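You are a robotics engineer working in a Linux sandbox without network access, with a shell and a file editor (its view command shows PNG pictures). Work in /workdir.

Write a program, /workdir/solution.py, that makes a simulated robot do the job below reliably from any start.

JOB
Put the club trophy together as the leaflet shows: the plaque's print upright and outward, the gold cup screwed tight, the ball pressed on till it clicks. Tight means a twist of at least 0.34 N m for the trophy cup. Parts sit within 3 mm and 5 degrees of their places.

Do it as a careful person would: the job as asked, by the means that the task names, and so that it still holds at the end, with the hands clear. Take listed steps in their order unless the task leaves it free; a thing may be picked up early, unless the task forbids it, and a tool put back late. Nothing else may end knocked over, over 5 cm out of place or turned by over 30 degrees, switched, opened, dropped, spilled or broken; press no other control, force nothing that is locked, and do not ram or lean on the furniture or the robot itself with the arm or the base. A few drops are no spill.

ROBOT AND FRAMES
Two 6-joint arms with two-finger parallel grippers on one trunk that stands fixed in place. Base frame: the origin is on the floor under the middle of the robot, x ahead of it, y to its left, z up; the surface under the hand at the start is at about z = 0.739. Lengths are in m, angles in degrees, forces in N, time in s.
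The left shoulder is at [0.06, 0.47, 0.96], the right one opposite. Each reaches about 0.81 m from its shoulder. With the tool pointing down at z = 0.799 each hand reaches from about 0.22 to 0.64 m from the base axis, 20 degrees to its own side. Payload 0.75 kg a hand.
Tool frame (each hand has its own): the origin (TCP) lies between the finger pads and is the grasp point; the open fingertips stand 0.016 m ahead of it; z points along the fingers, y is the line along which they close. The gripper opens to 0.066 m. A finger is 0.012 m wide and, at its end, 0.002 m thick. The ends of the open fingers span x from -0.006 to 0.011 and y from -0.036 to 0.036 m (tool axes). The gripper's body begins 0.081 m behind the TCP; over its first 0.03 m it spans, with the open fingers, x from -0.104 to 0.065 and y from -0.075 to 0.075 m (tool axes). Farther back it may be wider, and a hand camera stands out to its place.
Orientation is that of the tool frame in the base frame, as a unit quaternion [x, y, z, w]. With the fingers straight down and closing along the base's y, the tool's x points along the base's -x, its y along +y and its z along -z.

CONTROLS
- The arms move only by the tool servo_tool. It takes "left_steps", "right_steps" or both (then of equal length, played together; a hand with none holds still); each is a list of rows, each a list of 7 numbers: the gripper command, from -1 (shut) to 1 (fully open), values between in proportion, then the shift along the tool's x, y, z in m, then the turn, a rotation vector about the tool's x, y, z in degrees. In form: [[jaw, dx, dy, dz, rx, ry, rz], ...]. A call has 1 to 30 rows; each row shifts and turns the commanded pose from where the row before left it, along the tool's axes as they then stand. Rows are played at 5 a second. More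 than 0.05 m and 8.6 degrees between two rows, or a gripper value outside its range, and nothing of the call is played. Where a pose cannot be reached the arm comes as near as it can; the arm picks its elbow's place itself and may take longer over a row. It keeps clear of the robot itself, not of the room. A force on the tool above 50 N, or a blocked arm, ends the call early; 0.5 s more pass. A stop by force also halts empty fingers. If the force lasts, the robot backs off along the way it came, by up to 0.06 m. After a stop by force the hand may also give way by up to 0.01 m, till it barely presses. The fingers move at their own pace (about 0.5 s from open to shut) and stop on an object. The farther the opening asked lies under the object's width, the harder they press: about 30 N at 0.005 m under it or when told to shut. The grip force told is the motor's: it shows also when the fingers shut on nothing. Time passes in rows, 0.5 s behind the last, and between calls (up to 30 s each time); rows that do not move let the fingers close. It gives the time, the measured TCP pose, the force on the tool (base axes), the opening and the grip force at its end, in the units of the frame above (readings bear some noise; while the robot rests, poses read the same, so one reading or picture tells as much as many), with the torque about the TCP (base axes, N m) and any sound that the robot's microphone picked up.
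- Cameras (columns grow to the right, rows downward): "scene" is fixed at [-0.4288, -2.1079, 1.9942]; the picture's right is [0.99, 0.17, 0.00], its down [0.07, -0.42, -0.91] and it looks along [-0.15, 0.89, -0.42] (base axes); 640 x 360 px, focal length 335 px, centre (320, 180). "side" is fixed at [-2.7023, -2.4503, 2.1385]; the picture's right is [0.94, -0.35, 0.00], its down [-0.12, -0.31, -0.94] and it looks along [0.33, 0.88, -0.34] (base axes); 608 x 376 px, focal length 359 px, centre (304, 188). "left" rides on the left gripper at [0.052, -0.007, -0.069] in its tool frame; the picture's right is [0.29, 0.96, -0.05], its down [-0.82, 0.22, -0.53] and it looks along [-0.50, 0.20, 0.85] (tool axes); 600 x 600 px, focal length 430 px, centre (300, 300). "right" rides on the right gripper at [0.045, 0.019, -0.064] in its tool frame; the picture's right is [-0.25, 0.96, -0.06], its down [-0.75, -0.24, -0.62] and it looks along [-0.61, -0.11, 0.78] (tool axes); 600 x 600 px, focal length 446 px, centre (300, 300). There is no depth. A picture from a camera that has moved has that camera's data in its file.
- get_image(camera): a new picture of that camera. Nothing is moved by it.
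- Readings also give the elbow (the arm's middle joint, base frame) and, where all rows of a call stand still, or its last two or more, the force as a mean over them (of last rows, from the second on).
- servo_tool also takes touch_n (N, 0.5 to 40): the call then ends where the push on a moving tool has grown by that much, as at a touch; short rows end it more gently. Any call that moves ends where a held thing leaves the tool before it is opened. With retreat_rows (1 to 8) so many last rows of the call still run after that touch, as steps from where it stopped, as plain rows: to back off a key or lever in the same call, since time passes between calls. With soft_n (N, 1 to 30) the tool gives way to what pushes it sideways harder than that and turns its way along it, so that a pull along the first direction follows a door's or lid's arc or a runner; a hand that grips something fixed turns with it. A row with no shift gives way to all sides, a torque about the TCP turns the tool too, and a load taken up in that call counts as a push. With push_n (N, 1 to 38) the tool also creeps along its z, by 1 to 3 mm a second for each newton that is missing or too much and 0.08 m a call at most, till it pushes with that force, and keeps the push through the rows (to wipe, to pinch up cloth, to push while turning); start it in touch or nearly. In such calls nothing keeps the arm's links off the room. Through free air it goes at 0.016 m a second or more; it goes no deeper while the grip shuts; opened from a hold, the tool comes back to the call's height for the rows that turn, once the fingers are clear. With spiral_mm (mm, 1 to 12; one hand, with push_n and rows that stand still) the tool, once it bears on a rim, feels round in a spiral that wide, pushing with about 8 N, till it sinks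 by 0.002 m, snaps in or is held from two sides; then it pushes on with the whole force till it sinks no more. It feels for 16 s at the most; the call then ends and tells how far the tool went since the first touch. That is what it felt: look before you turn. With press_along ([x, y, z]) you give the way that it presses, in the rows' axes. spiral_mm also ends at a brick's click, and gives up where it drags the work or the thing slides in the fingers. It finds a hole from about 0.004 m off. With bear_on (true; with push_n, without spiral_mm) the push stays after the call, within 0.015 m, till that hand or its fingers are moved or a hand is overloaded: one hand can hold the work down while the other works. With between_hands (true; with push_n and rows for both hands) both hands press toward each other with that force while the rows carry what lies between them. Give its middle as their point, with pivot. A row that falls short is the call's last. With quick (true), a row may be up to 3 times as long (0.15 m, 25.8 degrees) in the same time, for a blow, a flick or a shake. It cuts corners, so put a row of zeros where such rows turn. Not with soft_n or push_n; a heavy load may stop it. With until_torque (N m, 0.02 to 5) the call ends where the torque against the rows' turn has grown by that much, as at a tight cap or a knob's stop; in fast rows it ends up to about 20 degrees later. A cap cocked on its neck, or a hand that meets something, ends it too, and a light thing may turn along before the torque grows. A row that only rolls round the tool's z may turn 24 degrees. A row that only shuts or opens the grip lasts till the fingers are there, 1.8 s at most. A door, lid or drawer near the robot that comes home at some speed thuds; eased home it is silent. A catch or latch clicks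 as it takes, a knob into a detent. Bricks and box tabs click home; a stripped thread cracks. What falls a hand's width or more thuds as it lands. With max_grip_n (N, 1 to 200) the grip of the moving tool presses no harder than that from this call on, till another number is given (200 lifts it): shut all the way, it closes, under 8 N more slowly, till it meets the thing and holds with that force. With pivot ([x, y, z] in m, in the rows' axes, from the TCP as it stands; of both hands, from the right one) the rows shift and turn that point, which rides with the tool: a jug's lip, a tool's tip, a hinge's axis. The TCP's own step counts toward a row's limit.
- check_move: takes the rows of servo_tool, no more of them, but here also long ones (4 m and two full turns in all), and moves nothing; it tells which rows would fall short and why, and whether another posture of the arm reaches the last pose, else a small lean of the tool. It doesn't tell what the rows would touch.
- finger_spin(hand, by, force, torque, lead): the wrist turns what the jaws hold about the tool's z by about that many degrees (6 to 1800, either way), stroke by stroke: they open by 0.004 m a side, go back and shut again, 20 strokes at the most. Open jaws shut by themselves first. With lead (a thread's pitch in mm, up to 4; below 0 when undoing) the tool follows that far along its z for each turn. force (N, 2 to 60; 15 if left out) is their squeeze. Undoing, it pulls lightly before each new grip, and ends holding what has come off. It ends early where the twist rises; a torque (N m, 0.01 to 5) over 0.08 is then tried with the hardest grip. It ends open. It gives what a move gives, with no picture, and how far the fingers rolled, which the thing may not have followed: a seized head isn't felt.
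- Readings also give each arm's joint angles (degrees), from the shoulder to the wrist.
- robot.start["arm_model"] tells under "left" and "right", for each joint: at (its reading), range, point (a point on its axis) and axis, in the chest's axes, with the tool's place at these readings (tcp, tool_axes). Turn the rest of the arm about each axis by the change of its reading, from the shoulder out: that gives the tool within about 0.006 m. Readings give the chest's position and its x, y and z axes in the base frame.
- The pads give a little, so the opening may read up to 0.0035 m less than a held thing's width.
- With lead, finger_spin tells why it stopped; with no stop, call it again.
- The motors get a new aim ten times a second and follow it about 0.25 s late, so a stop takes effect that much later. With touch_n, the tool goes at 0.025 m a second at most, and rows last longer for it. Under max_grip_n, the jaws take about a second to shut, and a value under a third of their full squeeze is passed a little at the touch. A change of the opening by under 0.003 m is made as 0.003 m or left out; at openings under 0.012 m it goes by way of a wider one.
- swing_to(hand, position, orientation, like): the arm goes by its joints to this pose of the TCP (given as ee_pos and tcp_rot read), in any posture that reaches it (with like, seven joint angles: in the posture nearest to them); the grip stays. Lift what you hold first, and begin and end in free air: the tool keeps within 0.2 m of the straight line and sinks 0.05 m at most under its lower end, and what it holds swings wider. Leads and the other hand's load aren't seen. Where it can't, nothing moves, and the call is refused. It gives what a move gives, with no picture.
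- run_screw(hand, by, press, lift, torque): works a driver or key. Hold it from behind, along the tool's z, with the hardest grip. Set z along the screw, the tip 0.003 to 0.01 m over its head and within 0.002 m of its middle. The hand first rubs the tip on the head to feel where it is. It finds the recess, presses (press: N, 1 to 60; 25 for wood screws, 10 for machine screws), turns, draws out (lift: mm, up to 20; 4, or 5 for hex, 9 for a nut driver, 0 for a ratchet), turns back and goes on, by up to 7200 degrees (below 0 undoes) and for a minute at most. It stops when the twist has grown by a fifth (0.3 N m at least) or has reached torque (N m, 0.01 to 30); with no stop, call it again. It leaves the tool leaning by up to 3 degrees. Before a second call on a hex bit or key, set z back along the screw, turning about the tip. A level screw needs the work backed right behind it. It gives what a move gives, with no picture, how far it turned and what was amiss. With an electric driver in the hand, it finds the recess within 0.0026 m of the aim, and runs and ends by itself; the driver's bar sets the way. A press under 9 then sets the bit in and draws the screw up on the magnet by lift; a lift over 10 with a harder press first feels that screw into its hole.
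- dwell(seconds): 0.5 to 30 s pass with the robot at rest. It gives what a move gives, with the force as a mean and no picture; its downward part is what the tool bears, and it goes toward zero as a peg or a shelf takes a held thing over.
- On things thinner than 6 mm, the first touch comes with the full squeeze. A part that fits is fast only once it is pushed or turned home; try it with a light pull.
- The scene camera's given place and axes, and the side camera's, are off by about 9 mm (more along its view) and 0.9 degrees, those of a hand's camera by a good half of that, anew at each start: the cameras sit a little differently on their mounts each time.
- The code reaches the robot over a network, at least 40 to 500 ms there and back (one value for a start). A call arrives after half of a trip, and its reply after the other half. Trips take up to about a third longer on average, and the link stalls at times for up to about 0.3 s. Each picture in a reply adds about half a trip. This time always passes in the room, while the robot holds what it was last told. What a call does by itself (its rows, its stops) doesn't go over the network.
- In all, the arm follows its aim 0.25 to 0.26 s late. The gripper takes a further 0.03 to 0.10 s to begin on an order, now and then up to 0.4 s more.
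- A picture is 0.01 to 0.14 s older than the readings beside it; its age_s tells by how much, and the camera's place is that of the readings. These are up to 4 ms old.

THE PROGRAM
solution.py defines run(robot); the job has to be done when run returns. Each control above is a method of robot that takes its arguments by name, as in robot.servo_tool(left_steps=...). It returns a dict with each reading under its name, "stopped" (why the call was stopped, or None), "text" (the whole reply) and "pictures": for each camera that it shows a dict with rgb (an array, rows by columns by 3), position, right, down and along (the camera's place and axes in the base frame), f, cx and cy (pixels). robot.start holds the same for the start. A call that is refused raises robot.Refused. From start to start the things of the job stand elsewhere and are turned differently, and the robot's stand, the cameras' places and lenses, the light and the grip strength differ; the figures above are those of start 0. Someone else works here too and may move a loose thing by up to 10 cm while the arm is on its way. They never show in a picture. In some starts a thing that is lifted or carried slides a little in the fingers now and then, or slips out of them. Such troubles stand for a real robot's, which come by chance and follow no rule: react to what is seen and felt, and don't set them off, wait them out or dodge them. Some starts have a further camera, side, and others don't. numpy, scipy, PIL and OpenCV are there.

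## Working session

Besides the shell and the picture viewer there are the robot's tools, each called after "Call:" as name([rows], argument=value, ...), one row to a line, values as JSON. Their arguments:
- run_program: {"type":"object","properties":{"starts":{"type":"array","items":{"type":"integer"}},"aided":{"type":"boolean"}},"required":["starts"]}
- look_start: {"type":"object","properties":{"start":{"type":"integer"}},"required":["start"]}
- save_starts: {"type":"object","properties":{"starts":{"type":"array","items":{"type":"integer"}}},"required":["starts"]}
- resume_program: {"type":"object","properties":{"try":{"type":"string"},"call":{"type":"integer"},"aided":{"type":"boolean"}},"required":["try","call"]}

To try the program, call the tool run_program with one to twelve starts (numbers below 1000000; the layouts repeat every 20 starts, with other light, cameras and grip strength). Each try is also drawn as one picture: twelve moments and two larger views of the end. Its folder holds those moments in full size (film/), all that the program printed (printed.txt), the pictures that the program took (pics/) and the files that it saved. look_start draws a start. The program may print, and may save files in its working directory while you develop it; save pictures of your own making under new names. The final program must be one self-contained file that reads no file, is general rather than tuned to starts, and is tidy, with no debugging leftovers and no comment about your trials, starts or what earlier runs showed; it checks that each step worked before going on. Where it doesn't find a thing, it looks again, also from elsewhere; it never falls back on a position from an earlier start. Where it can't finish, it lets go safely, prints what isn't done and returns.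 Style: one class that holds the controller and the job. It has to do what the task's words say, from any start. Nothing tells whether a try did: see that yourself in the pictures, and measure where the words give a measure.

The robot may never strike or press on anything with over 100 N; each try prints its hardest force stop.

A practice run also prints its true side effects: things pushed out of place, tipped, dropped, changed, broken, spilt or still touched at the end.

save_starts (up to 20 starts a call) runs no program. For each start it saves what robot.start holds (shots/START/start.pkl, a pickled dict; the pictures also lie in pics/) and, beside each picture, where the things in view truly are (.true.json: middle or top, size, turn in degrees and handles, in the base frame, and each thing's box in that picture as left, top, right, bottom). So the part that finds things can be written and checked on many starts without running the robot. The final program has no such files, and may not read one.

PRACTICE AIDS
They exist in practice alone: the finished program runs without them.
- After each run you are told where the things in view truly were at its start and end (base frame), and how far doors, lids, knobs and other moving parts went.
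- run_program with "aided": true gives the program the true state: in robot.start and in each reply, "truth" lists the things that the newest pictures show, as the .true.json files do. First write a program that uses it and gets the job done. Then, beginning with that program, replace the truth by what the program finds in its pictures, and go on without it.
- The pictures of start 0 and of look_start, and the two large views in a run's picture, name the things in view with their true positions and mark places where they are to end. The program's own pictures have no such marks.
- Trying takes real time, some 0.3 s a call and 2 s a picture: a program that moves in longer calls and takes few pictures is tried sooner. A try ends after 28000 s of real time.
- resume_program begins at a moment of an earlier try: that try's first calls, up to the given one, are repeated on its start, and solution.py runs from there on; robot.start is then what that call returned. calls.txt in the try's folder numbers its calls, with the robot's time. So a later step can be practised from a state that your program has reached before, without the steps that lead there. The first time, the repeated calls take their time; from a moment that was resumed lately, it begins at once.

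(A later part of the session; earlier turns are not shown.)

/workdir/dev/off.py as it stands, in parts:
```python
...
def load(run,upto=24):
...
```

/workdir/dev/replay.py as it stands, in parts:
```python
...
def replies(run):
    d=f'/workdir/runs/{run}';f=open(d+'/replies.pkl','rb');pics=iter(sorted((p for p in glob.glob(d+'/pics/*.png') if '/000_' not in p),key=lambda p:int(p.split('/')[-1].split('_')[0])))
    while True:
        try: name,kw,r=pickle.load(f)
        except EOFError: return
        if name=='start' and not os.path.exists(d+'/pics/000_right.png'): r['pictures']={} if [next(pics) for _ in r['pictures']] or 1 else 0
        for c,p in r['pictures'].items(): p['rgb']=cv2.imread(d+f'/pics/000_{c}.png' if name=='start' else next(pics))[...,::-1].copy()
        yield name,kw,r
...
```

Call:
run_program(starts=[53,54,55,56,57,58,59,40,41,42,43,44], aided=true)

```text
start 53: the program ran to its end; ended at 1370 s after 685 calls; force stops 0; side effects: none; picture: runs/036_start53/film.png
truly, at the start (base frame, m): trophy base middle [0.472, 0.047, 0.79], turned -109.0 degrees; model cue middle [0.502, -0.162, 0.817], turned -94.0 degrees; model cue middle [0.498, -0.214, 0.817], turned -94.0 degrees; marble disc middle [0.453, 0.381, 0.737], turned 70.0 degrees; plaque middle [0.371, -0.174, 0.76], turned -94.0 degrees; trophy cup middle [0.464, 0.163, 0.76], turned 106.0 degrees; ball finial middle [0.309, -0.188, 0.746], turned 118.0 degrees; wiring chart middle [0.686, -0.194, 0.867], turned 86.0 degrees; trophy leaflet middle [0.722, 0.234, 0.867], turned -94.0 degrees
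truly, at the end (base frame, m): trophy base middle [0.315, -0.033, 0.79], turned 49.0 degrees; model cue middle [0.285, -0.021, 0.847], turned -95.0 degrees; model cue middle [0.286, 0.006, 0.847], turned 9.0 degrees; trophy column middle [0.322, -0.038, 0.798], turned 106.0 degrees; marble disc middle [0.322, -0.039, 0.832], turned -45.0 degrees; plaque middle [0.357, -0.069, 0.76], turned 49.0 degrees; trophy cup middle [0.321, -0.039, 0.866], turned -59.0 degrees; ball finial middle [0.322, -0.04, 0.906], turned -56.0 degrees
cup: the base isn't where it was
cup: the base isn't where it was
cup: the base isn't where it was
The trophy is put together.

start 54: the program ran to its end; ended at 1192 s after 562 calls; force stops 0; side effects: none; picture: runs/036_start54/film.png
truly, at the start (base frame, m): trophy base middle [0.362, -0.022, 0.801], turned 15.0 degrees; model cue middle [0.421, -0.255, 0.828], turned -91.0 degrees; model cue middle [0.421, -0.308, 0.828], turned -91.0 degrees; trophy column middle [0.242, 0.314, 0.771], turned 77.0 degrees; marble disc middle [0.424, 0.226, 0.747], turned -100.0 degrees; plaque middle [0.291, -0.276, 0.771], turned -91.0 degrees; trophy cup middle [0.407, 0.096, 0.771], turned 137.0 degrees; ball finial middle [0.379, -0.294, 0.76], turned 24.0 degrees; trophy leaflet middle [0.62, 0.146, 0.868], turned -91.0 degrees
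truly, at the end (base frame, m): trophy base middle [0.319, -0.034, 0.801], turned 2.0 degrees; model cue middle [0.307, -0.003, 0.859], turned -31.0 degrees; model cue middle [0.328, 0.015, 0.859], turned 126.0 degrees; trophy column middle [0.319, -0.044, 0.809], turned -174.0 degrees; marble disc middle [0.319, -0.044, 0.844], turned 123.0 degrees; plaque middle [0.321, -0.09, 0.771], turned 2.0 degrees; trophy cup middle [0.319, -0.044, 0.879], turned 160.0 degrees; ball finial middle [0.319, -0.044, 0.919], turned -149.0 degrees
disc: the disc isn't where it was
The trophy is put together.

start 55: the program ran to its end; ended at 1200 s after 512 calls; force stops 0; side effects: none; picture: runs/036_start55/film.png
truly, at the start (base frame, m): trophy base middle [0.277, -0.082, 0.796], turned 166.0 degrees; model cue middle [0.385, -0.241, 0.826], turned -94.0 degrees; model cue middle [0.381, -0.299, 0.826], turned -94.0 degrees; trophy column middle [0.351, 0.187, 0.763], turned -89.0 degrees; marble disc middle [0.353, 0.288, 0.737], turned 101.0 degrees; plaque middle [0.253, -0.26, 0.763], turned -94.0 degrees; trophy cup middle [0.331, 0.039, 0.763], turned 30.0 degrees; ball finial middle [0.273, -0.324, 0.751], turned 173.0 degrees; wiring chart middle [0.569, -0.277, 0.867], turned 86.0 degrees; trophy leaflet middle [0.601, 0.152, 0.867], turned -94.0 degrees
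truly, at the end (base frame, m): trophy base middle [0.294, -0.082, 0.796], turned 155.0 degrees; model cue middle [0.29, -0.118, 0.859], turned 177.0 degrees; model cue middle [0.26, -0.124, 0.859], turned -97.0 degrees; trophy column middle [0.298, -0.072, 0.805], turned -146.0 degrees; marble disc middle [0.299, -0.073, 0.842], turned -180.0 degrees; plaque middle [0.32, -0.027, 0.763], turned 155.0 degrees; trophy cup middle [0.298, -0.073, 0.88], turned 120.0 degrees; ball finial middle [0.298, -0.072, 0.924], turned 141.0 degrees; wiring chart middle [0.569, -0.277, 0.867], turned 86.0 degrees
The trophy is put together.

start 56: the program ran to its end; ended at 1057 s after 514 calls; force stops 0; side effects: none; picture: runs/036_start56/film.png
truly, at the start (base frame, m): trophy base middle [0.475, 0.062, 0.794], turned 9.0 degrees; model cue middle [0.517, -0.167, 0.823], turned -89.0 degrees; model cue middle [0.518, -0.222, 0.823], turned -89.0 degrees; trophy column middle [0.331, 0.101, 0.762], turned 76.0 degrees; marble disc middle [0.318, 0.338, 0.738], turned 59.0 degrees; plaque middle [0.387, -0.194, 0.762], turned -89.0 degrees; trophy cup middle [0.333, 0.193, 0.762], turned 8.0 degrees; ball finial middle [0.567, -0.312, 0.749], turned 172.0 degrees; trophy leaflet middle [0.7, 0.245, 0.867], turned -89.0 degrees
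truly, at the end (base frame, m): trophy base middle [0.364, -0.047, 0.794], turned -11.0 degrees; model cue middle [0.359, -0.013, 0.854], turned 2.0 degrees; model cue middle [0.385, 0.001, 0.855], turned -82.0 degrees; trophy column middle [0.362, -0.057, 0.802], turned -40.0 degrees; marble disc middle [0.362, -0.057, 0.839], turned 115.0 degrees; plaque middle [0.353, -0.105, 0.762], turned -11.0 degrees; trophy cup middle [0.362, -0.056, 0.875], turned -139.0 degrees; ball finial middle [0.362, -0.056, 0.917], turned -180.0 degrees
column: the column isn't where it was
The trophy is put together.

start 57: the program ran to its end; ended at 986 s after 523 calls; force stops 0; side effects: none; picture: runs/036_start57/film.png
truly, at the start (base frame, m): trophy base middle [0.471, 0.066, 0.797], turned -72.0 degrees; model cue middle [0.526, -0.082, 0.824], turned -85.0 degrees; model cue middle [0.53, -0.134, 0.824], turned -85.0 degrees; trophy column middle [0.481, 0.266, 0.767], turned -135.0 degrees; marble disc middle [0.345, 0.23, 0.743], turned -176.0 degrees; plaque middle [0.398, -0.116, 0.767], turned -85.0 degrees; trophy cup middle [0.33, 0.091, 0.767], turned 125.0 degrees; ball finial middle [0.47, -0.099, 0.752], turned 100.0 degrees; trophy leaflet middle [0.697, 0.356, 0.862], turned -85.0 degrees
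truly, at the end (base frame, m): trophy base middle [0.36, 0.058, 0.797], turned -82.0 degrees; model cue middle [0.39, 0.074, 0.855], turned -134.0 degrees; model cue middle [0.409, 0.054, 0.855], turned 23.0 degrees; trophy column middle [0.35, 0.057, 0.805], turned -60.0 degrees; marble disc middle [0.351, 0.057, 0.84], turned -174.0 degrees; plaque middle [0.304, 0.051, 0.767], turned -83.0 degrees; trophy cup middle [0.351, 0.057, 0.875], turned -138.0 degrees; ball finial middle [0.35, 0.057, 0.915], turned 177.0 degrees
The trophy is put together.

start 58: the program ran to its end; ended at 1185 s after 529 calls; force stops 0; side effects: none; picture: runs/036_start58/film.png
truly, at the start (base frame, m): trophy base middle [0.418, -0.035, 0.813], turned -107.0 degrees; model cue middle [0.462, -0.155, 0.842], turned -86.0 degrees; model cue middle [0.465, -0.212, 0.842], turned -86.0 degrees; trophy column middle [0.433, 0.134, 0.78], turned 65.0 degrees; marble disc middle [0.31, 0.163, 0.755], turned -97.0 degrees; plaque middle [0.333, -0.19, 0.78], turned -86.0 degrees; trophy cup middle [0.333, 0.375, 0.78], turned -106.0 degrees; ball finial middle [0.266, -0.188, 0.769], turned -113.0 degrees; wiring chart middle [0.649, -0.165, 0.874], turned 94.0 degrees; trophy leaflet middle [0.626, 0.281, 0.874], turned -91.0 degrees
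truly, at the end (base frame, m): trophy base middle [0.303, -0.031, 0.813], turned -126.0 degrees; model cue middle [0.337, -0.041, 0.875], turned -66.0 degrees; model cue middle [0.338, -0.071, 0.875], turned -5.0 degrees; trophy column middle [0.294, -0.025, 0.822], turned -75.0 degrees; marble disc middle [0.295, -0.025, 0.859], turned -30.0 degrees; plaque middle [0.255, 0.005, 0.78], turned -127.0 degrees; trophy cup middle [0.295, -0.025, 0.896], turned -111.0 degrees; ball finial middle [0.295, -0.025, 0.939], turned -53.0 degrees
base: the base isn't where it was
The trophy is put together.

start 59: the program ran to its end; ended at 1070 s after 497 calls; force stops 0; side effects: none; picture: runs/036_start59/film.png
truly, at the start (base frame, m): trophy base middle [0.313, 0.009, 0.803], turned 166.0 degrees; model cue middle [0.422, -0.131, 0.833], turned -86.0 degrees; model cue middle [0.426, -0.189, 0.833], turned -86.0 degrees; trophy column middle [0.405, 0.326, 0.77], turned -55.0 degrees; marble disc middle [0.375, 0.16, 0.744], turned -160.0 degrees; plaque middle [0.294, -0.168, 0.77], turned -86.0 degrees; trophy cup middle [0.257, 0.375, 0.77], turned 114.0 degrees; ball finial middle [0.473, -0.067, 0.758], turned -48.0 degrees; trophy leaflet middle [0.568, 0.291, 0.866], turned -79.0 degrees; wiring chart middle [0.609, -0.141, 0.866], turned 94.0 degrees
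truly, at the end (base frame, m): trophy base middle [0.294, -0.039, 0.803], turned 169.0 degrees; model cue middle [0.299, -0.076, 0.867], turned 147.0 degrees; model cue middle [0.271, -0.089, 0.867], turned 168.0 degrees; trophy column middle [0.296, -0.03, 0.812], turned -107.0 degrees; marble disc middle [0.296, -0.03, 0.85], turned -145.0 degrees; plaque middle [0.306, 0.02, 0.77], turned 169.0 degrees; trophy cup middle [0.296, -0.03, 0.888], turned 167.0 degrees; ball finial middle [0.296, -0.029, 0.932], turned 165.0 degrees; trophy leaflet middle [0.568, 0.291, 0.866], turned -79.0 degrees
The trophy is put together.

start 40: the program ran to its end; ended at 572 s after 259 calls; force stops 0; side effects: none; picture: runs/036_start40/film.png
truly, at the start (base frame, m): trophy base middle [0.543, 0.0, 0.798], turned -161.0 degrees; model cue middle [0.555, -0.18, 0.826], turned -86.0 degrees; model cue middle [0.559, -0.233, 0.826], turned -86.0 degrees; trophy column middle [0.395, 0.108, 0.768], turned 140.0 degrees; marble disc middle [0.466, 0.137, 0.745], turned 81.0 degrees; plaque middle [0.427, -0.211, 0.768], turned -86.0 degrees; trophy cup middle [0.538, 0.235, 0.768], turned 8.0 degrees; ball finial middle [0.424, -0.088, 0.753], turned 99.0 degrees; trophy leaflet middle [0.709, 0.254, 0.867], turned -87.0 degrees
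truly, at the end (base frame, m): trophy base middle [0.458, -0.048, 0.798], turned -159.0 degrees; model cue middle [0.555, -0.18, 0.826], turned -86.0 degrees; model cue middle [0.559, -0.233, 0.826], turned -86.0 degrees; trophy column middle [0.455, -0.04, 0.806], turned 78.0 degrees; marble disc middle [0.455, -0.039, 0.841], turned 56.0 degrees; plaque middle [0.439, 0.005, 0.768], turned -159.0 degrees; trophy cup middle [0.455, -0.04, 0.879], turned -73.0 degrees; ball finial middle [0.406, -0.311, 0.753], turned 120.0 degrees
plaque: the base isn't where it was
cup: no hand can get over the cup
cup: no hand can get over the cup
cup: no hand can get over the cup
cup: no hand can get over the cup
cup: no hand can get over the cup
cup: no hand can get over the cup
cup: no hand can get over the cup
cup: no hand can get over the cup
cup: no hand can get over the cup
cup: no hand can get over the cup
cup: no hand can get over the cup
cup: no hand can get over the cup
cup: no hand can get over the cup
cup: no hand can get over the cup
cup: no hand can get over the cup
cup: no hand can get over the cup
cup: no hand can get over the cup
cup: no hand can get over the cup
cup: no hand can get over the cup
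cup: no hand can get over the cup
cup: no hand can get over the cup
cup: no hand can get over the cup
Not done: cup, ball, first cue, second cue

start 41: the program ran to its end; ended at 1257 s after 626 calls; force stops 0; side effects: none; picture: runs/036_start41/film.png
truly, at the start (base frame, m): trophy base middle [0.357, -0.201, 0.797], turned -112.0 degrees; model cue middle [0.433, -0.325, 0.827], turned -94.0 degrees; model cue middle [0.428, -0.383, 0.827], turned -94.0 degrees; trophy column middle [0.386, 0.24, 0.763], turned 86.0 degrees; marble disc middle [0.363, 0.141, 0.738], turned -35.0 degrees; plaque middle [0.301, -0.344, 0.763], turned -94.0 degrees; trophy cup middle [0.403, 0.001, 0.763], turned -138.0 degrees; ball finial middle [0.405, -0.499, 0.752], turned -44.0 degrees; trophy leaflet middle [0.667, 0.069, 0.859], turned -94.0 degrees; wiring chart middle [0.617, -0.362, 0.859], turned 86.0 degrees
truly, at the end (base frame, m): trophy base middle [0.309, -0.101, 0.797], turned -131.0 degrees; model cue middle [0.343, -0.114, 0.861], turned -31.0 degrees; model cue middle [0.342, -0.145, 0.861], turned 15.0 degrees; trophy column middle [0.301, -0.094, 0.806], turned 13.0 degrees; marble disc middle [0.302, -0.094, 0.844], turned 40.0 degrees; plaque middle [0.262, -0.06, 0.763], turned -131.0 degrees; trophy cup middle [0.301, -0.094, 0.883], turned 162.0 degrees; ball finial middle [0.302, -0.094, 0.927], turned 34.0 degrees
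The trophy is put together.

start 42: the program ran to its end; ended at 1091 s after 572 calls; force stops 0; side effects: none; picture: runs/036_start42/film.png
truly, at the start (base frame, m): trophy base middle [0.458, 0.028, 0.805], turned 176.0 degrees; model cue middle [0.505, -0.126, 0.836], turned -85.0 degrees; model cue middle [0.51, -0.185, 0.836], turned -85.0 degrees; trophy column middle [0.323, 0.04, 0.772], turned -84.0 degrees; marble disc middle [0.48, 0.216, 0.746], turned -178.0 degrees; plaque middle [0.378, -0.165, 0.772], turned -85.0 degrees; trophy cup middle [0.33, 0.298, 0.772], turned 8.0 degrees; ball finial middle [0.322, -0.105, 0.76], turned 125.0 degrees; trophy leaflet middle [0.66, 0.315, 0.863], turned -85.0 degrees
truly, at the end (base frame, m): trophy base middle [0.351, -0.037, 0.805], turned 175.0 degrees; model cue middle [0.36, -0.073, 0.87], turned -23.0 degrees; model cue middle [0.335, -0.091, 0.87], turned -172.0 degrees; trophy column middle [0.352, -0.027, 0.814], turned -9.0 degrees; marble disc middle [0.352, -0.028, 0.853], turned -105.0 degrees; plaque middle [0.356, 0.025, 0.772], turned 175.0 degrees; trophy cup middle [0.352, -0.027, 0.892], turned -129.0 degrees; ball finial middle [0.352, -0.028, 0.937], turned -29.0 degrees
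The trophy is put together.

start 43: the program ran to its end; ended at 950 s after 492 calls; force stops 0; side effects: none; picture: runs/036_start43/film.png
truly, at the start (base frame, m): trophy base middle [0.353, 0.09, 0.795], turned 13.0 degrees; model cue middle [0.411, -0.259, 0.824], turned -85.0 degrees; model cue middle [0.415, -0.313, 0.824], turned -85.0 degrees; trophy column middle [0.306, -0.186, 0.764], turned -160.0 degrees; marble disc middle [0.259, 0.184, 0.74], turned -132.0 degrees; plaque middle [0.283, -0.295, 0.764], turned -85.0 degrees; trophy cup middle [0.329, -0.048, 0.764], turned 8.0 degrees; ball finial middle [0.332, -0.401, 0.754], turned -35.0 degrees; trophy leaflet middle [0.55, 0.187, 0.861], turned -77.0 degrees; wiring chart middle [0.598, -0.262, 0.861], turned 95.0 degrees
truly, at the end (base frame, m): trophy base middle [0.297, 0.076, 0.795], turned -13.0 degrees; model cue middle [0.293, 0.11, 0.855], turned 77.0 degrees; model cue middle [0.32, 0.123, 0.855], turned -162.0 degrees; trophy column middle [0.296, 0.068, 0.804], turned -20.0 degrees; marble disc middle [0.295, 0.067, 0.84], turned 150.0 degrees; plaque middle [0.285, 0.02, 0.764], turned -13.0 degrees; trophy cup middle [0.295, 0.067, 0.875], turned -43.0 degrees; ball finial middle [0.295, 0.067, 0.917], turned -86.0 degrees; trophy leaflet middle [0.55, 0.187, 0.861], turned -77.0 degrees; wiring chart middle [0.598, -0.262, 0.861], turned 95.0 degrees
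The trophy is put together.

start 44: the program ran to its end; ended at 1043 s after 537 calls; force stops 0; side effects: none; picture: runs/036_start44/film.png
truly, at the start (base frame, m): trophy base middle [0.446, -0.043, 0.804], turned -68.0 degrees; model cue middle [0.469, -0.191, 0.831], turned -86.0 degrees; model cue middle [0.473, -0.244, 0.831], turned -86.0 degrees; trophy column middle [0.368, 0.114, 0.773], turned -21.0 degrees; marble disc middle [0.281, -0.012, 0.75], turned 49.0 degrees; plaque middle [0.341, -0.224, 0.773], turned -86.0 degrees; trophy cup middle [0.454, 0.214, 0.773], turned 61.0 degrees; ball finial middle [0.27, -0.121, 0.758], turned 52.0 degrees; trophy leaflet middle [0.626, 0.234, 0.879], turned -86.0 degrees; wiring chart middle [0.656, -0.195, 0.879], turned 94.0 degrees
truly, at the end (base frame, m): trophy base middle [0.387, -0.081, 0.804], turned -70.0 degrees; model cue middle [0.414, -0.06, 0.862], turned 100.0 degrees; model cue middle [0.438, -0.074, 0.862], turned 9.0 degrees; trophy column middle [0.378, -0.083, 0.812], turned -94.0 degrees; marble disc middle [0.378, -0.084, 0.847], turned -57.0 degrees; plaque middle [0.334, -0.099, 0.773], turned -71.0 degrees; trophy cup middle [0.379, -0.084, 0.882], turned 158.0 degrees; ball finial middle [0.379, -0.084, 0.923], turned -15.0 degrees
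disc: the disc isn't where it was
The trophy is put together.
```

```bash
cd /workdir; cat > dev/track.py <<'EOF'
# track.py run name : true moves of a thing
import pickle,sys,numpy as np
f=open(f'/workdir/runs/{sys.argv[1]}/replies.pkl','rb');i=-1;last=None;li=0
while 1:
    try: n,kw,r=pickle.load(f);i+=1
    except EOFError: break
    for t in r.get('truth') or []:
        if sys.argv[2] in t['name']:
            v=np.r_[np.array(t['centre'])*1e3,t.get('yaw',t.get('turn',0))]
            if last is None or np.abs(v-last).max()>4: print(f'{li}..{i}',v.round().astype(int).tolist(),end='; ');last=v
            li=i
print()
EOF
python dev/track.py 036_start40 base; grep "==\|XX" runs/036_start40/log.txt | grep -v "identify" | sed -n 10,34p | cut -c1-100; python dev/track.py 036_start53 base; grep "==\|XX\|twist" runs/036_start53/log.txt | sed -n '/== screw/,/pick ball/p' | cut -c1-75 | awk 'NR<70'
```

```text
0..0 [543, 0, 798, -161]; 61..62 [415, -76, 798, -160]; 62..63 [393, -90, 798, -159]; 72..73 [458, -48, 798, -159]; 
28 == found? first cue room [ 559. -180.  826.] [-0.  0.  1.]
28 == found? second cue room [ 562. -233.  826.] [0. 0. 1.]
28 == find_peg t 59 cpu 78
32 == pick ball right cost 0.0 tilt 50 [-0. -1. -1.] at [428. -90. 752.] up 0.43 t 101 cpu 83
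42 == put_down right ball t 120 cpu 84
49 == release right ball room t 136 cpu 87
52 == drag [0.54 0.01] [ 0.4  -0.08] t 140 cpu 88
74 == read_print t 193 cpu 91
== lettering (True, np.float32(0.18852948))
74 == pick plaque right cost 0.0 tilt 10 [27.  0. 43.] at [ 431. -213.  767.] up 1.00 t 193 cpu 91
86 == insert right plaque t 220 cpu 92
93 XX insert RuntimeError("the base isn't where it was") < watch require lose
99 == found? base room [462. -49. 797.] [ 0. -0.  1.]
99 == insert right plaque t 248 cpu 101
116 == release right plaque base t 299 cpu 106
118 == seated plaque t 304 cpu 106
121 == seated? plaque True [-0.2 -0.3 -0.2 | -0.0 0.6 -0.2]
121 == pick column left cost 0.1 tilt 30 [ 1.  0. 39.] at [400. 107. 768.] up 1.00 t 309 cpu 107
132 == insert left column t 331 cpu 107
149 == release left column base t 370 cpu 111
151 == seated column t 375 cpu 111
154 == seated? column True [0.2 0.7 0.5 | 0.0 -0.1 0.0]
154 == pick disc left cost 0.1 tilt 30 [-1.  0. 12.] at [471. 136. 745.] up 1.00 t 380 cpu 112
166 == insert left disc t 405 cpu 112
181 == release left disc base t 435 cpu 115
0..0 [472, 47, 790, -109]; 37..38 [353, -43, 790, -109]; 205..206 [351, -48, 790, -109]; 269..270 [346, -49, 790, -111]; 325..326 [343, -51, 790, -122]; 328..329 [341, -52, 790, -137]; 331..332 [339, -53, 790, -152]; 345..346 [336, -52, 790, -157]; 350..351 [333, -50, 790, -162]; 355..356 [328, -48, 790, -167]; 358..359 [329, -50, 790, -173]; 389..390 [327, -50, 790, 174]; 399..400 [326, -50, 790, 169]; 401..402 [325, -50, 790, 164]; 403..404 [325, -50, 790, 159]; 405..406 [324, -50, 790, 154]; 407..408 [323, -49, 790, 149]; 410..411 [322, -49, 790, 142]; 412..413 [321, -48, 790, 137]; 414..415 [321, -48, 790, 132]; 447..448 [319, -47, 790, 119]; 463..464 [318, -46, 790, 114]; 465..466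 [317, -45, 790, 109]; 467..468 [315, -44, 790, 103]; 470..471 [315, -42, 790, 97]; 472..473 [314, -42, 790, 92]; 475..476 [315, -40, 790, 85]; 478..479 [316, -40, 790, 79]; 507..508 [316, -38, 790, 66]; 523..524 [313, -35, 790, 61]; 526..527 [311, -32, 790, 56]; 533..534 [315, -33, 790, 49]; 
187 == screw t 434 cpu 129
325  twist 0.18 q6 9.7 [0.7, 0.9, -0.1] z 892.7
326  twist 0.22 q6 23.4 [-3.4, -4.3, 0.0] z 892.7
327  twist 0.24 q6 24.3 [-0.7, 0.8, 0.1] z 892.7
328  twist 0.20 q6 25.3 [-1.4, -2.9, 1.2] z 892.7
329  twist 0.24 q6 39.3 [-0.3, -0.1, 1.6] z 892.7
330  twist 0.26 q6 40.1 [2.3, 2.9, 6.3] z 892.8
331  twist 0.19 q6 41.4 [-3.8, -4.9, -1.5] z 892.6
332  twist 0.26 q6 55.1 [0.7, 2.9, 5.5] z 892.4
333  twist 0.24 q6 56.2 [-0.8, -0.3, 2.7] z 892.3
334  twist 0.25 q6 57.5 [0.6, 0.1, 1.5] z 892.3
342  twist 0.18 q6 58.0 [1.7, 3.3, -1.8] z 892.3
343  twist 0.36 q6 60.2 [-4.2, -5.1, -9.2] z 892.3
344  twist 0.33 q6 62.7 [0.0, -0.1, -4.3] z 892.6
345  twist 0.40 q6 64.6 [-2.9, -3.5, -6.5] z 892.5
346  twist 0.40 q6 67.2 [-0.3, 1.1, -3.8] z 892.5
347  twist 0.43 q6 69.5 [-1.8, -1.3, -5.7] z 892.4
348  twist 0.46 q6 72.2 [-1.6, 1.7, -4.0] z 892.3
349  twist 0.54 q6 74.4 [-1.0, 3.3, -3.1] z 892.3
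350  twist 0.62 q6 76.4 [1.6, 6.0, 6.6] z 892.3
351  twist 0.58 q6 78.9 [-1.9, 0.8, -0.9] z 892.5
352  twist 0.57 q6 81.3 [2.1, 7.7, 5.3] z 892.4
353  twist 0.53 q6 84.2 [-2.0, 1.9, -3.1] z 892.0
354  twist 0.45 q6 86.9 [0.0, 4.6, -1.7] z 891.9
355  twist 0.51 q6 89.1 [-3.8, 0.6, -8.5] z 892.0
356  twist 0.56 q6 91.6 [-3.0, 0.9, 0.2] z 892.1
357  twist 0.68 q6 93.4 [0.6, 6.6, 5.1] z 892.1
358  twist 0.61 q6 96.4 [-7.0, -2.3, -7.7] z 892.1
366 XX screw RuntimeError("the base isn't where it was") < require lose
372 == identify base t 734 cpu 134
372 == found? base room [332. -50. 791.] [ 0. -0.  1.]
372 == seated cup t 734 cpu 141
375 == seated? cup True [-0.1 -0.5 0.6 | 0.3 -0.0 0.0]
375 == screw t 746 cpu 141
390  twist 0.27 q6 -145.1 [-0.1, 0.5, 3.9] z 892.8
391  twist 0.22 q6 -144.3 [2.2, 3.3, 4.9] z 892.7
392  twist 0.28 q6 -143.6 [1.7, 2.3, 4.7] z 892.8
401  twist 0.22 q6 -138.0 [-0.1, 0.9, 2.0] z 892.7
402  twist 0.16 q6 -134.9 [-4.0, -6.3, 0.1] z 893.0
403  twist 0.25 q6 -133.2 [3.6, 5.7, 7.5] z 892.5
404  twist 0.23 q6 -130.2 [-0.3, -0.2, 0.3] z 892.5
405  twist 0.19 q6 -127.4 [0.0, -0.1, -0.6] z 892.6
406  twist 0.21 q6 -125.1 [1.1, 1.8, 0.0] z 892.6
407  twist 0.30 q6 -123.1 [2.9, 4.2, 4.2] z 892.6
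408  twist 0.17 q6 -120.1 [-2.3, -3.7, 0.5] z 892.6
409  twist 0.23 q6 -118.0 [1.6, 3.4, 3.1] z 892.5
410  twist 0.25 q6 -115.8 [2.6, 4.6, 4.8] z 892.5
411  twist 0.24 q6 -112.5 [-0.6, 0.7, 0.0] z 892.5
413  twist 0.22 q6 -107.6 [-0.3, -1.3, -0.8] z 892.5
414  twist 0.21 q6 -104.9 [-2.5, -3.7, 1.2] z 892.5
423 XX screw RuntimeError("the base isn't where it was") < require lose
430 == identify base t 843 cpu 143
430 == found? base room [323. -48. 790.] [-0. -0.  1.]
430 == seated cup t 843 cpu 150
432 == seated? cup True [0.1 -0.9 0.5 | 0.6 0.0 -0.0]
432 == screw t 853 cpu 150
448  twist 0.26 q6 -145.2 [0.3, 0.4, 5.0] z 893.9
449  twist 0.23 q6 -144.4 [1.3, 1.3, 4.7] z 893.9
450  twist 0.29 q6 -143.4 [2.9, 3.6, 6.8] z 894.0
462  twist 0.20 q6 -142.9 [3.3, 4.1, 7.0] z 893.8
463  twist 0.46 q6 -141.6 [0.3, 0.4, 4.1] z 893.8
464  twist 0.50 q6 -139.1 [0.9, -0.1, 2.6] z 893.7
465  twist 0.48 q6 -136.9 [-0.5, 0.8, 1.7] z 893.7
466  twist 0.49 q6 -134.1 [-0.2, -0.6, 2.6] z 893.7
467  twist 0.51 q6 -131.4 [0.9, 3.5, 1.9] z 893.8
468  twist 0.46 q6 -128.3 [-1.8, -1.7, 0.9] z 893.7
469  twist 0.43 q6 -126.6 [0.1, 2.8, 1.9] z 893.7
470  twist 0.50 q6 -124.0 [-0.9, 0.4, 1.8] z 893.7
471  twist 0.53 q6 -121.6 [0.0, 0.0, 1.9] z 893.7
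```

```bash
cd /workdir && cat > dev/tight.py <<'EOF'
# tight.py runs : each tightening: steadying force, its hand's travel, twists
import pickle,sys,glob,re,numpy as np
for d in [d for a in sys.argv[1:] for d in sorted(glob.glob(f'/workdir/runs/{a}*'))]:
    f=open(d+'/replies.pkl','rb');R=[]
    while 1:
        try: R.append(pickle.load(f))
        except EOFError: break
    i=0
    def roll(j,lo,hi):
        if j>=len(R) or R[j][0]!='servo_tool': return None
        (k,v),=R[j][1].items();v=np.array(v)
        return k[:-6] if lo<v[:,6].sum()<hi and np.abs(v[:,1:6]).max()<.02 and v[0,0]==-1 else None
    while i<len(R):
        h=roll(i,2.4,2.6)
        if h:
            j=i
            while roll(j,2.4,2.6): j+=1
            o='left' if h=='right' else 'right';P=lambda k,x:np.array(R[k][2][x+'_ee_pos'])
            yaw=[t.get('yaw',t.get('turn')) for k in range(i-1,j) for t in R[k][2].get('truth') or [] if 'base' in t['name']]
            tw=[R[k][2][h+'_moment'][2] for k in range(i,j)]
            print(d[-11:],i,'n',j-i,'Fz %.0f %.0f'%(R[i-1][2][o+'_contact_force'][2],R[j-1][2][o+'_contact_force'][2]),'lever %.0f'%(1e3*np.linalg.norm((P(i,h)-P(i,o))[:2])),'moved %.1f'%(1e3*np.linalg.norm(P(j-1,o)-P(i-1,o))),'yaw',(yaw[-1]-yaw[0]+180)%360-180 if yaw else '?','tw %.2f top %.2f'%(tw[0],np.sort(tw)[-2:].mean()))
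            i=j
        i+=1
EOF
python dev/tight.py 036 024 023
```

```text
036_start41 377 n 6 Fz 24 25 lever 66 moved 0.1 yaw 0.0 tw 0.46 top 0.82
036_start42 423 n 5 Fz 22 21 lever 58 moved 0.0 yaw 0.0 tw 0.42 top 0.79
036_start43 342 n 7 Fz 22 24 lever 64 moved 0.1 yaw -1.0 tw 0.43 top 0.76
036_start44 385 n 8 Fz 23 27 lever 58 moved 0.1 yaw 0.0 tw 0.37 top 0.85
036_start53 343 n 16 Fz 23 22 lever 54 moved 4.6 yaw -17.0 tw 0.32 top 0.67
036_start53 400 n 16 Fz 2 1 lever 84 moved 2.3 yaw -39.0 tw 0.07 top 0.30
036_start53 463 n 16 Fz 22 27 lever 65 moved 0.2 yaw -36.0 tw 0.46 top 0.55
036_start53 523 n 11 Fz 24 19 lever 59 moved 1.3 yaw -12.0 tw 0.61 top 0.76
036_start54 394 n 6 Fz 24 26 lever 57 moved 0.1 yaw 0.0 tw 0.42 top 0.79
036_start55 351 n 5 Fz 29 28 lever 71 moved 0.9 yaw -1.0 tw 0.48 top 0.80
036_start56 373 n 7 Fz 23 23 lever 87 moved 0.7 yaw 0.0 tw 0.38 top 0.80
036_start57 357 n 6 Fz 27 26 lever 69 moved 0.1 yaw 0.0 tw 0.45 top 0.81
036_start58 376 n 11 Fz 25 24 lever 65 moved 2.5 yaw -8.0 tw 0.25 top 0.77
036_start59 327 n 6 Fz 26 28 lever 53 moved 0.1 yaw 0.0 tw 0.40 top 0.79
024_start12 366 n 10 Fz 28 27 lever 57 moved 0.0 yaw 0.0 tw 0.29 top 0.76
024_start13 340 n 5 Fz 24 28 lever 66 moved 0.6 yaw -1.0 tw 0.52 top 0.71
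024_start15 339 n 5 Fz 25 24 lever 70 moved 0.1 yaw 0.0 tw 0.44 top 0.71
024_start16 370 n 9 Fz 20 24 lever 84 moved 0.4 yaw -1.0 tw 0.40 top 0.85
024_start17 367 n 9 Fz 22 28 lever 64 moved 0.2 yaw 0.0 tw 0.61 top 0.80
024_start18 361 n 10 Fz 28 28 lever 64 moved 0.0 yaw -5.0 tw 0.36 top 0.73
/024_start2 443 n 5 Fz 23 24 lever 57 moved 0.1 yaw 0.0 tw 0.47 top 0.77
024_start30 340 n 10 Fz 23 26 lever 66 moved 0.1 yaw -14.0 tw 0.47 top 0.76
/024_start6 378 n 6 Fz 25 29 lever 61 moved 0.1 yaw 0.0 tw 0.39 top 0.77
/024_start8 333 n 5 Fz 25 26 lever 60 moved 0.1 yaw 0.0 tw 0.55 top 0.77
/024_start9 342 n 3 Fz 23 26 lever 62 moved 0.1 yaw 0.0 tw 0.62 top 0.80
/023_start0 362 n 7 Fz 27 26 lever 54 moved 0.9 yaw -4.0 tw 0.43 top 0.77
/023_start1 327 n 8 Fz 28 29 lever 72 moved 0.1 yaw -1.0 tw 0.32 top 0.74
023_start14 371 n 11 Fz 24 22 lever 56 moved 3.2 yaw -7.0 tw 0.31 top 0.85
023_start19 348 n 5 Fz 25 25 lever 55 moved 0.0 yaw 0.0 tw 0.40 top 0.75
/023_start3 340 n 7 Fz 26 25 lever 66 moved 1.7 yaw -3.0 tw 0.46 top 0.78
/023_start4 370 n 7 Fz 20 21 lever 69 moved 0.0 yaw -1.0 tw 0.37 top 0.80
/023_start5 362 n 8 Fz 21 24 lever 72 moved 1.0 yaw -3.0 tw 0.31 top 0.77
```

```bash
cd /workdir && cat > /tmp/t.py <<'EOF'
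import pickle,sys,glob,re,numpy as np
for d in [d for a in ('036','024') for d in sorted(glob.glob(f'/workdir/runs/{a}*'))]:
    f=open(d+'/replies.pkl','rb');T=[];F=[];S=[]
    while 1:
        try: n,kw,r=pickle.load(f)
        except EOFError: break
        if n!='servo_tool': continue
        (k,v),=kw.items();v=np.array(v);h=k[:-6]
        if np.abs(v[:,1:6]).max()<.02 and v[0,0]==-1:
            a=v[:,6].sum()
            if 13.9<a<14.1: T.append(r[h+'_moment'][2]);F.append(r[h+'_contact_force'][2])
            if .9<a<1.1: S.append(r[h+'_moment'][2])
            if 2.4<a<2.6: break
    if T: print(d[-7:],len(T),np.percentile(T[:-1],[10,50,90,100]).round(2),'Fz',np.percentile(F,[10,50,90]).round(),'end',T[-2:],S[-3:],len(S))
EOF
python /tmp/t.py
```

```text
start41 95 [0.04 0.08 0.11 0.13] Fz [-0.  0.  4.] end [0.13, 0.32] [0.34, 0.37, 0.25] 3
start42 115 [0.03 0.05 0.08 0.12] Fz [-0.  1.  6.] end [0.06, 0.25] [0.32, 0.32, 0.18] 3
start43 99 [0.03 0.06 0.09 0.15] Fz [-0.  0.  2.] end [0.15, 0.3] [0.36, 0.37, 0.22] 3
start44 114 [0.03 0.06 0.08 0.17] Fz [-1.  0.  4.] end [0.17, 0.26] [0.24, 0.29, 0.18] 3
start53 95 [0.   0.03 0.06 0.2 ] Fz [-2.  1.  6.] end [0.2, 0.25] [0.21, 0.22, 0.21] 7
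start54 125 [0.01 0.04 0.07 0.14] Fz [-0.  2.  5.] end [0.14, 0.25] [0.29, 0.26, 0.25] 3
start55 93 [0.01 0.04 0.08 0.14] Fz [-1.  0.  4.] end [0.14, 0.36] [0.42, 0.44, 0.23] 3
start56 115 [0.03 0.06 0.09 0.21] Fz [-0.  1.  7.] end [0.21, 0.31] [0.27, 0.29, 0.22] 4
start57 97 [0.02 0.05 0.08 0.11] Fz [-0.  0.  3.] end [0.11, 0.35] [0.33, 0.39, 0.26] 3
start58 116 [0.01 0.05 0.08 0.11] Fz [-1.  0.  3.] end [0.04, 0.09] [0.13, 0.16, 0.13] 3
start59 86 [0.02 0.06 0.08 0.1 ] Fz [-0.  1.  6.] end [0.06, 0.25] [0.27, 0.3, 0.2] 3
start12 101 [0.02 0.04 0.07 0.1 ] Fz [-0.  0.  4.] end [0.1, 0.21] [0.23, 0.22, 0.24] 3
start13 93 [0.03 0.06 0.08 0.14] Fz [-0.  1.  7.] end [0.14, 0.37] [0.42, 0.46, 0.21] 3
start15 93 [0.02 0.05 0.08 0.13] Fz [-1.  0.  2.] end [0.13, 0.35] [0.33, 0.31, 0.27] 3
start16 114 [0.02 0.05 0.07 0.13] Fz [-0.  0.  3.] end [0.13, 0.32] [0.29, 0.31, 0.26] 3
start17 97 [0.03 0.05 0.08 0.21] Fz [-0.  1.  8.] end [0.21, 0.45] [0.46, 0.52, 0.21] 3
start18 116 [0.01 0.03 0.08 0.12] Fz [-0.  0.  4.] end [0.12, 0.24] [0.22, 0.3, 0.21] 3
_start2 115 [0.03 0.05 0.08 0.12] Fz [-0.  1.  5.] end [0.12, 0.33] [0.34, 0.32, 0.22] 3
start30 94 [0.01 0.06 0.11 0.23] Fz [-1.  1.  4.] end [0.23, 0.34] [0.36, 0.4, 0.25] 3
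_start6 111 [0.02 0.05 0.07 0.11] Fz [-0.  1.  7.] end [0.11, 0.28] [0.3, 0.31, 0.27] 3
_start8 91 [0.02 0.04 0.08 0.17] Fz [-0.  0.  4.] end [0.17, 0.36] [0.41, 0.4, 0.28] 3
_start9 112 [0.01 0.04 0.07 0.19] Fz [-1.  0.  6.] end [0.19, 0.55] [0.56, 0.57, 0.24] 4
```

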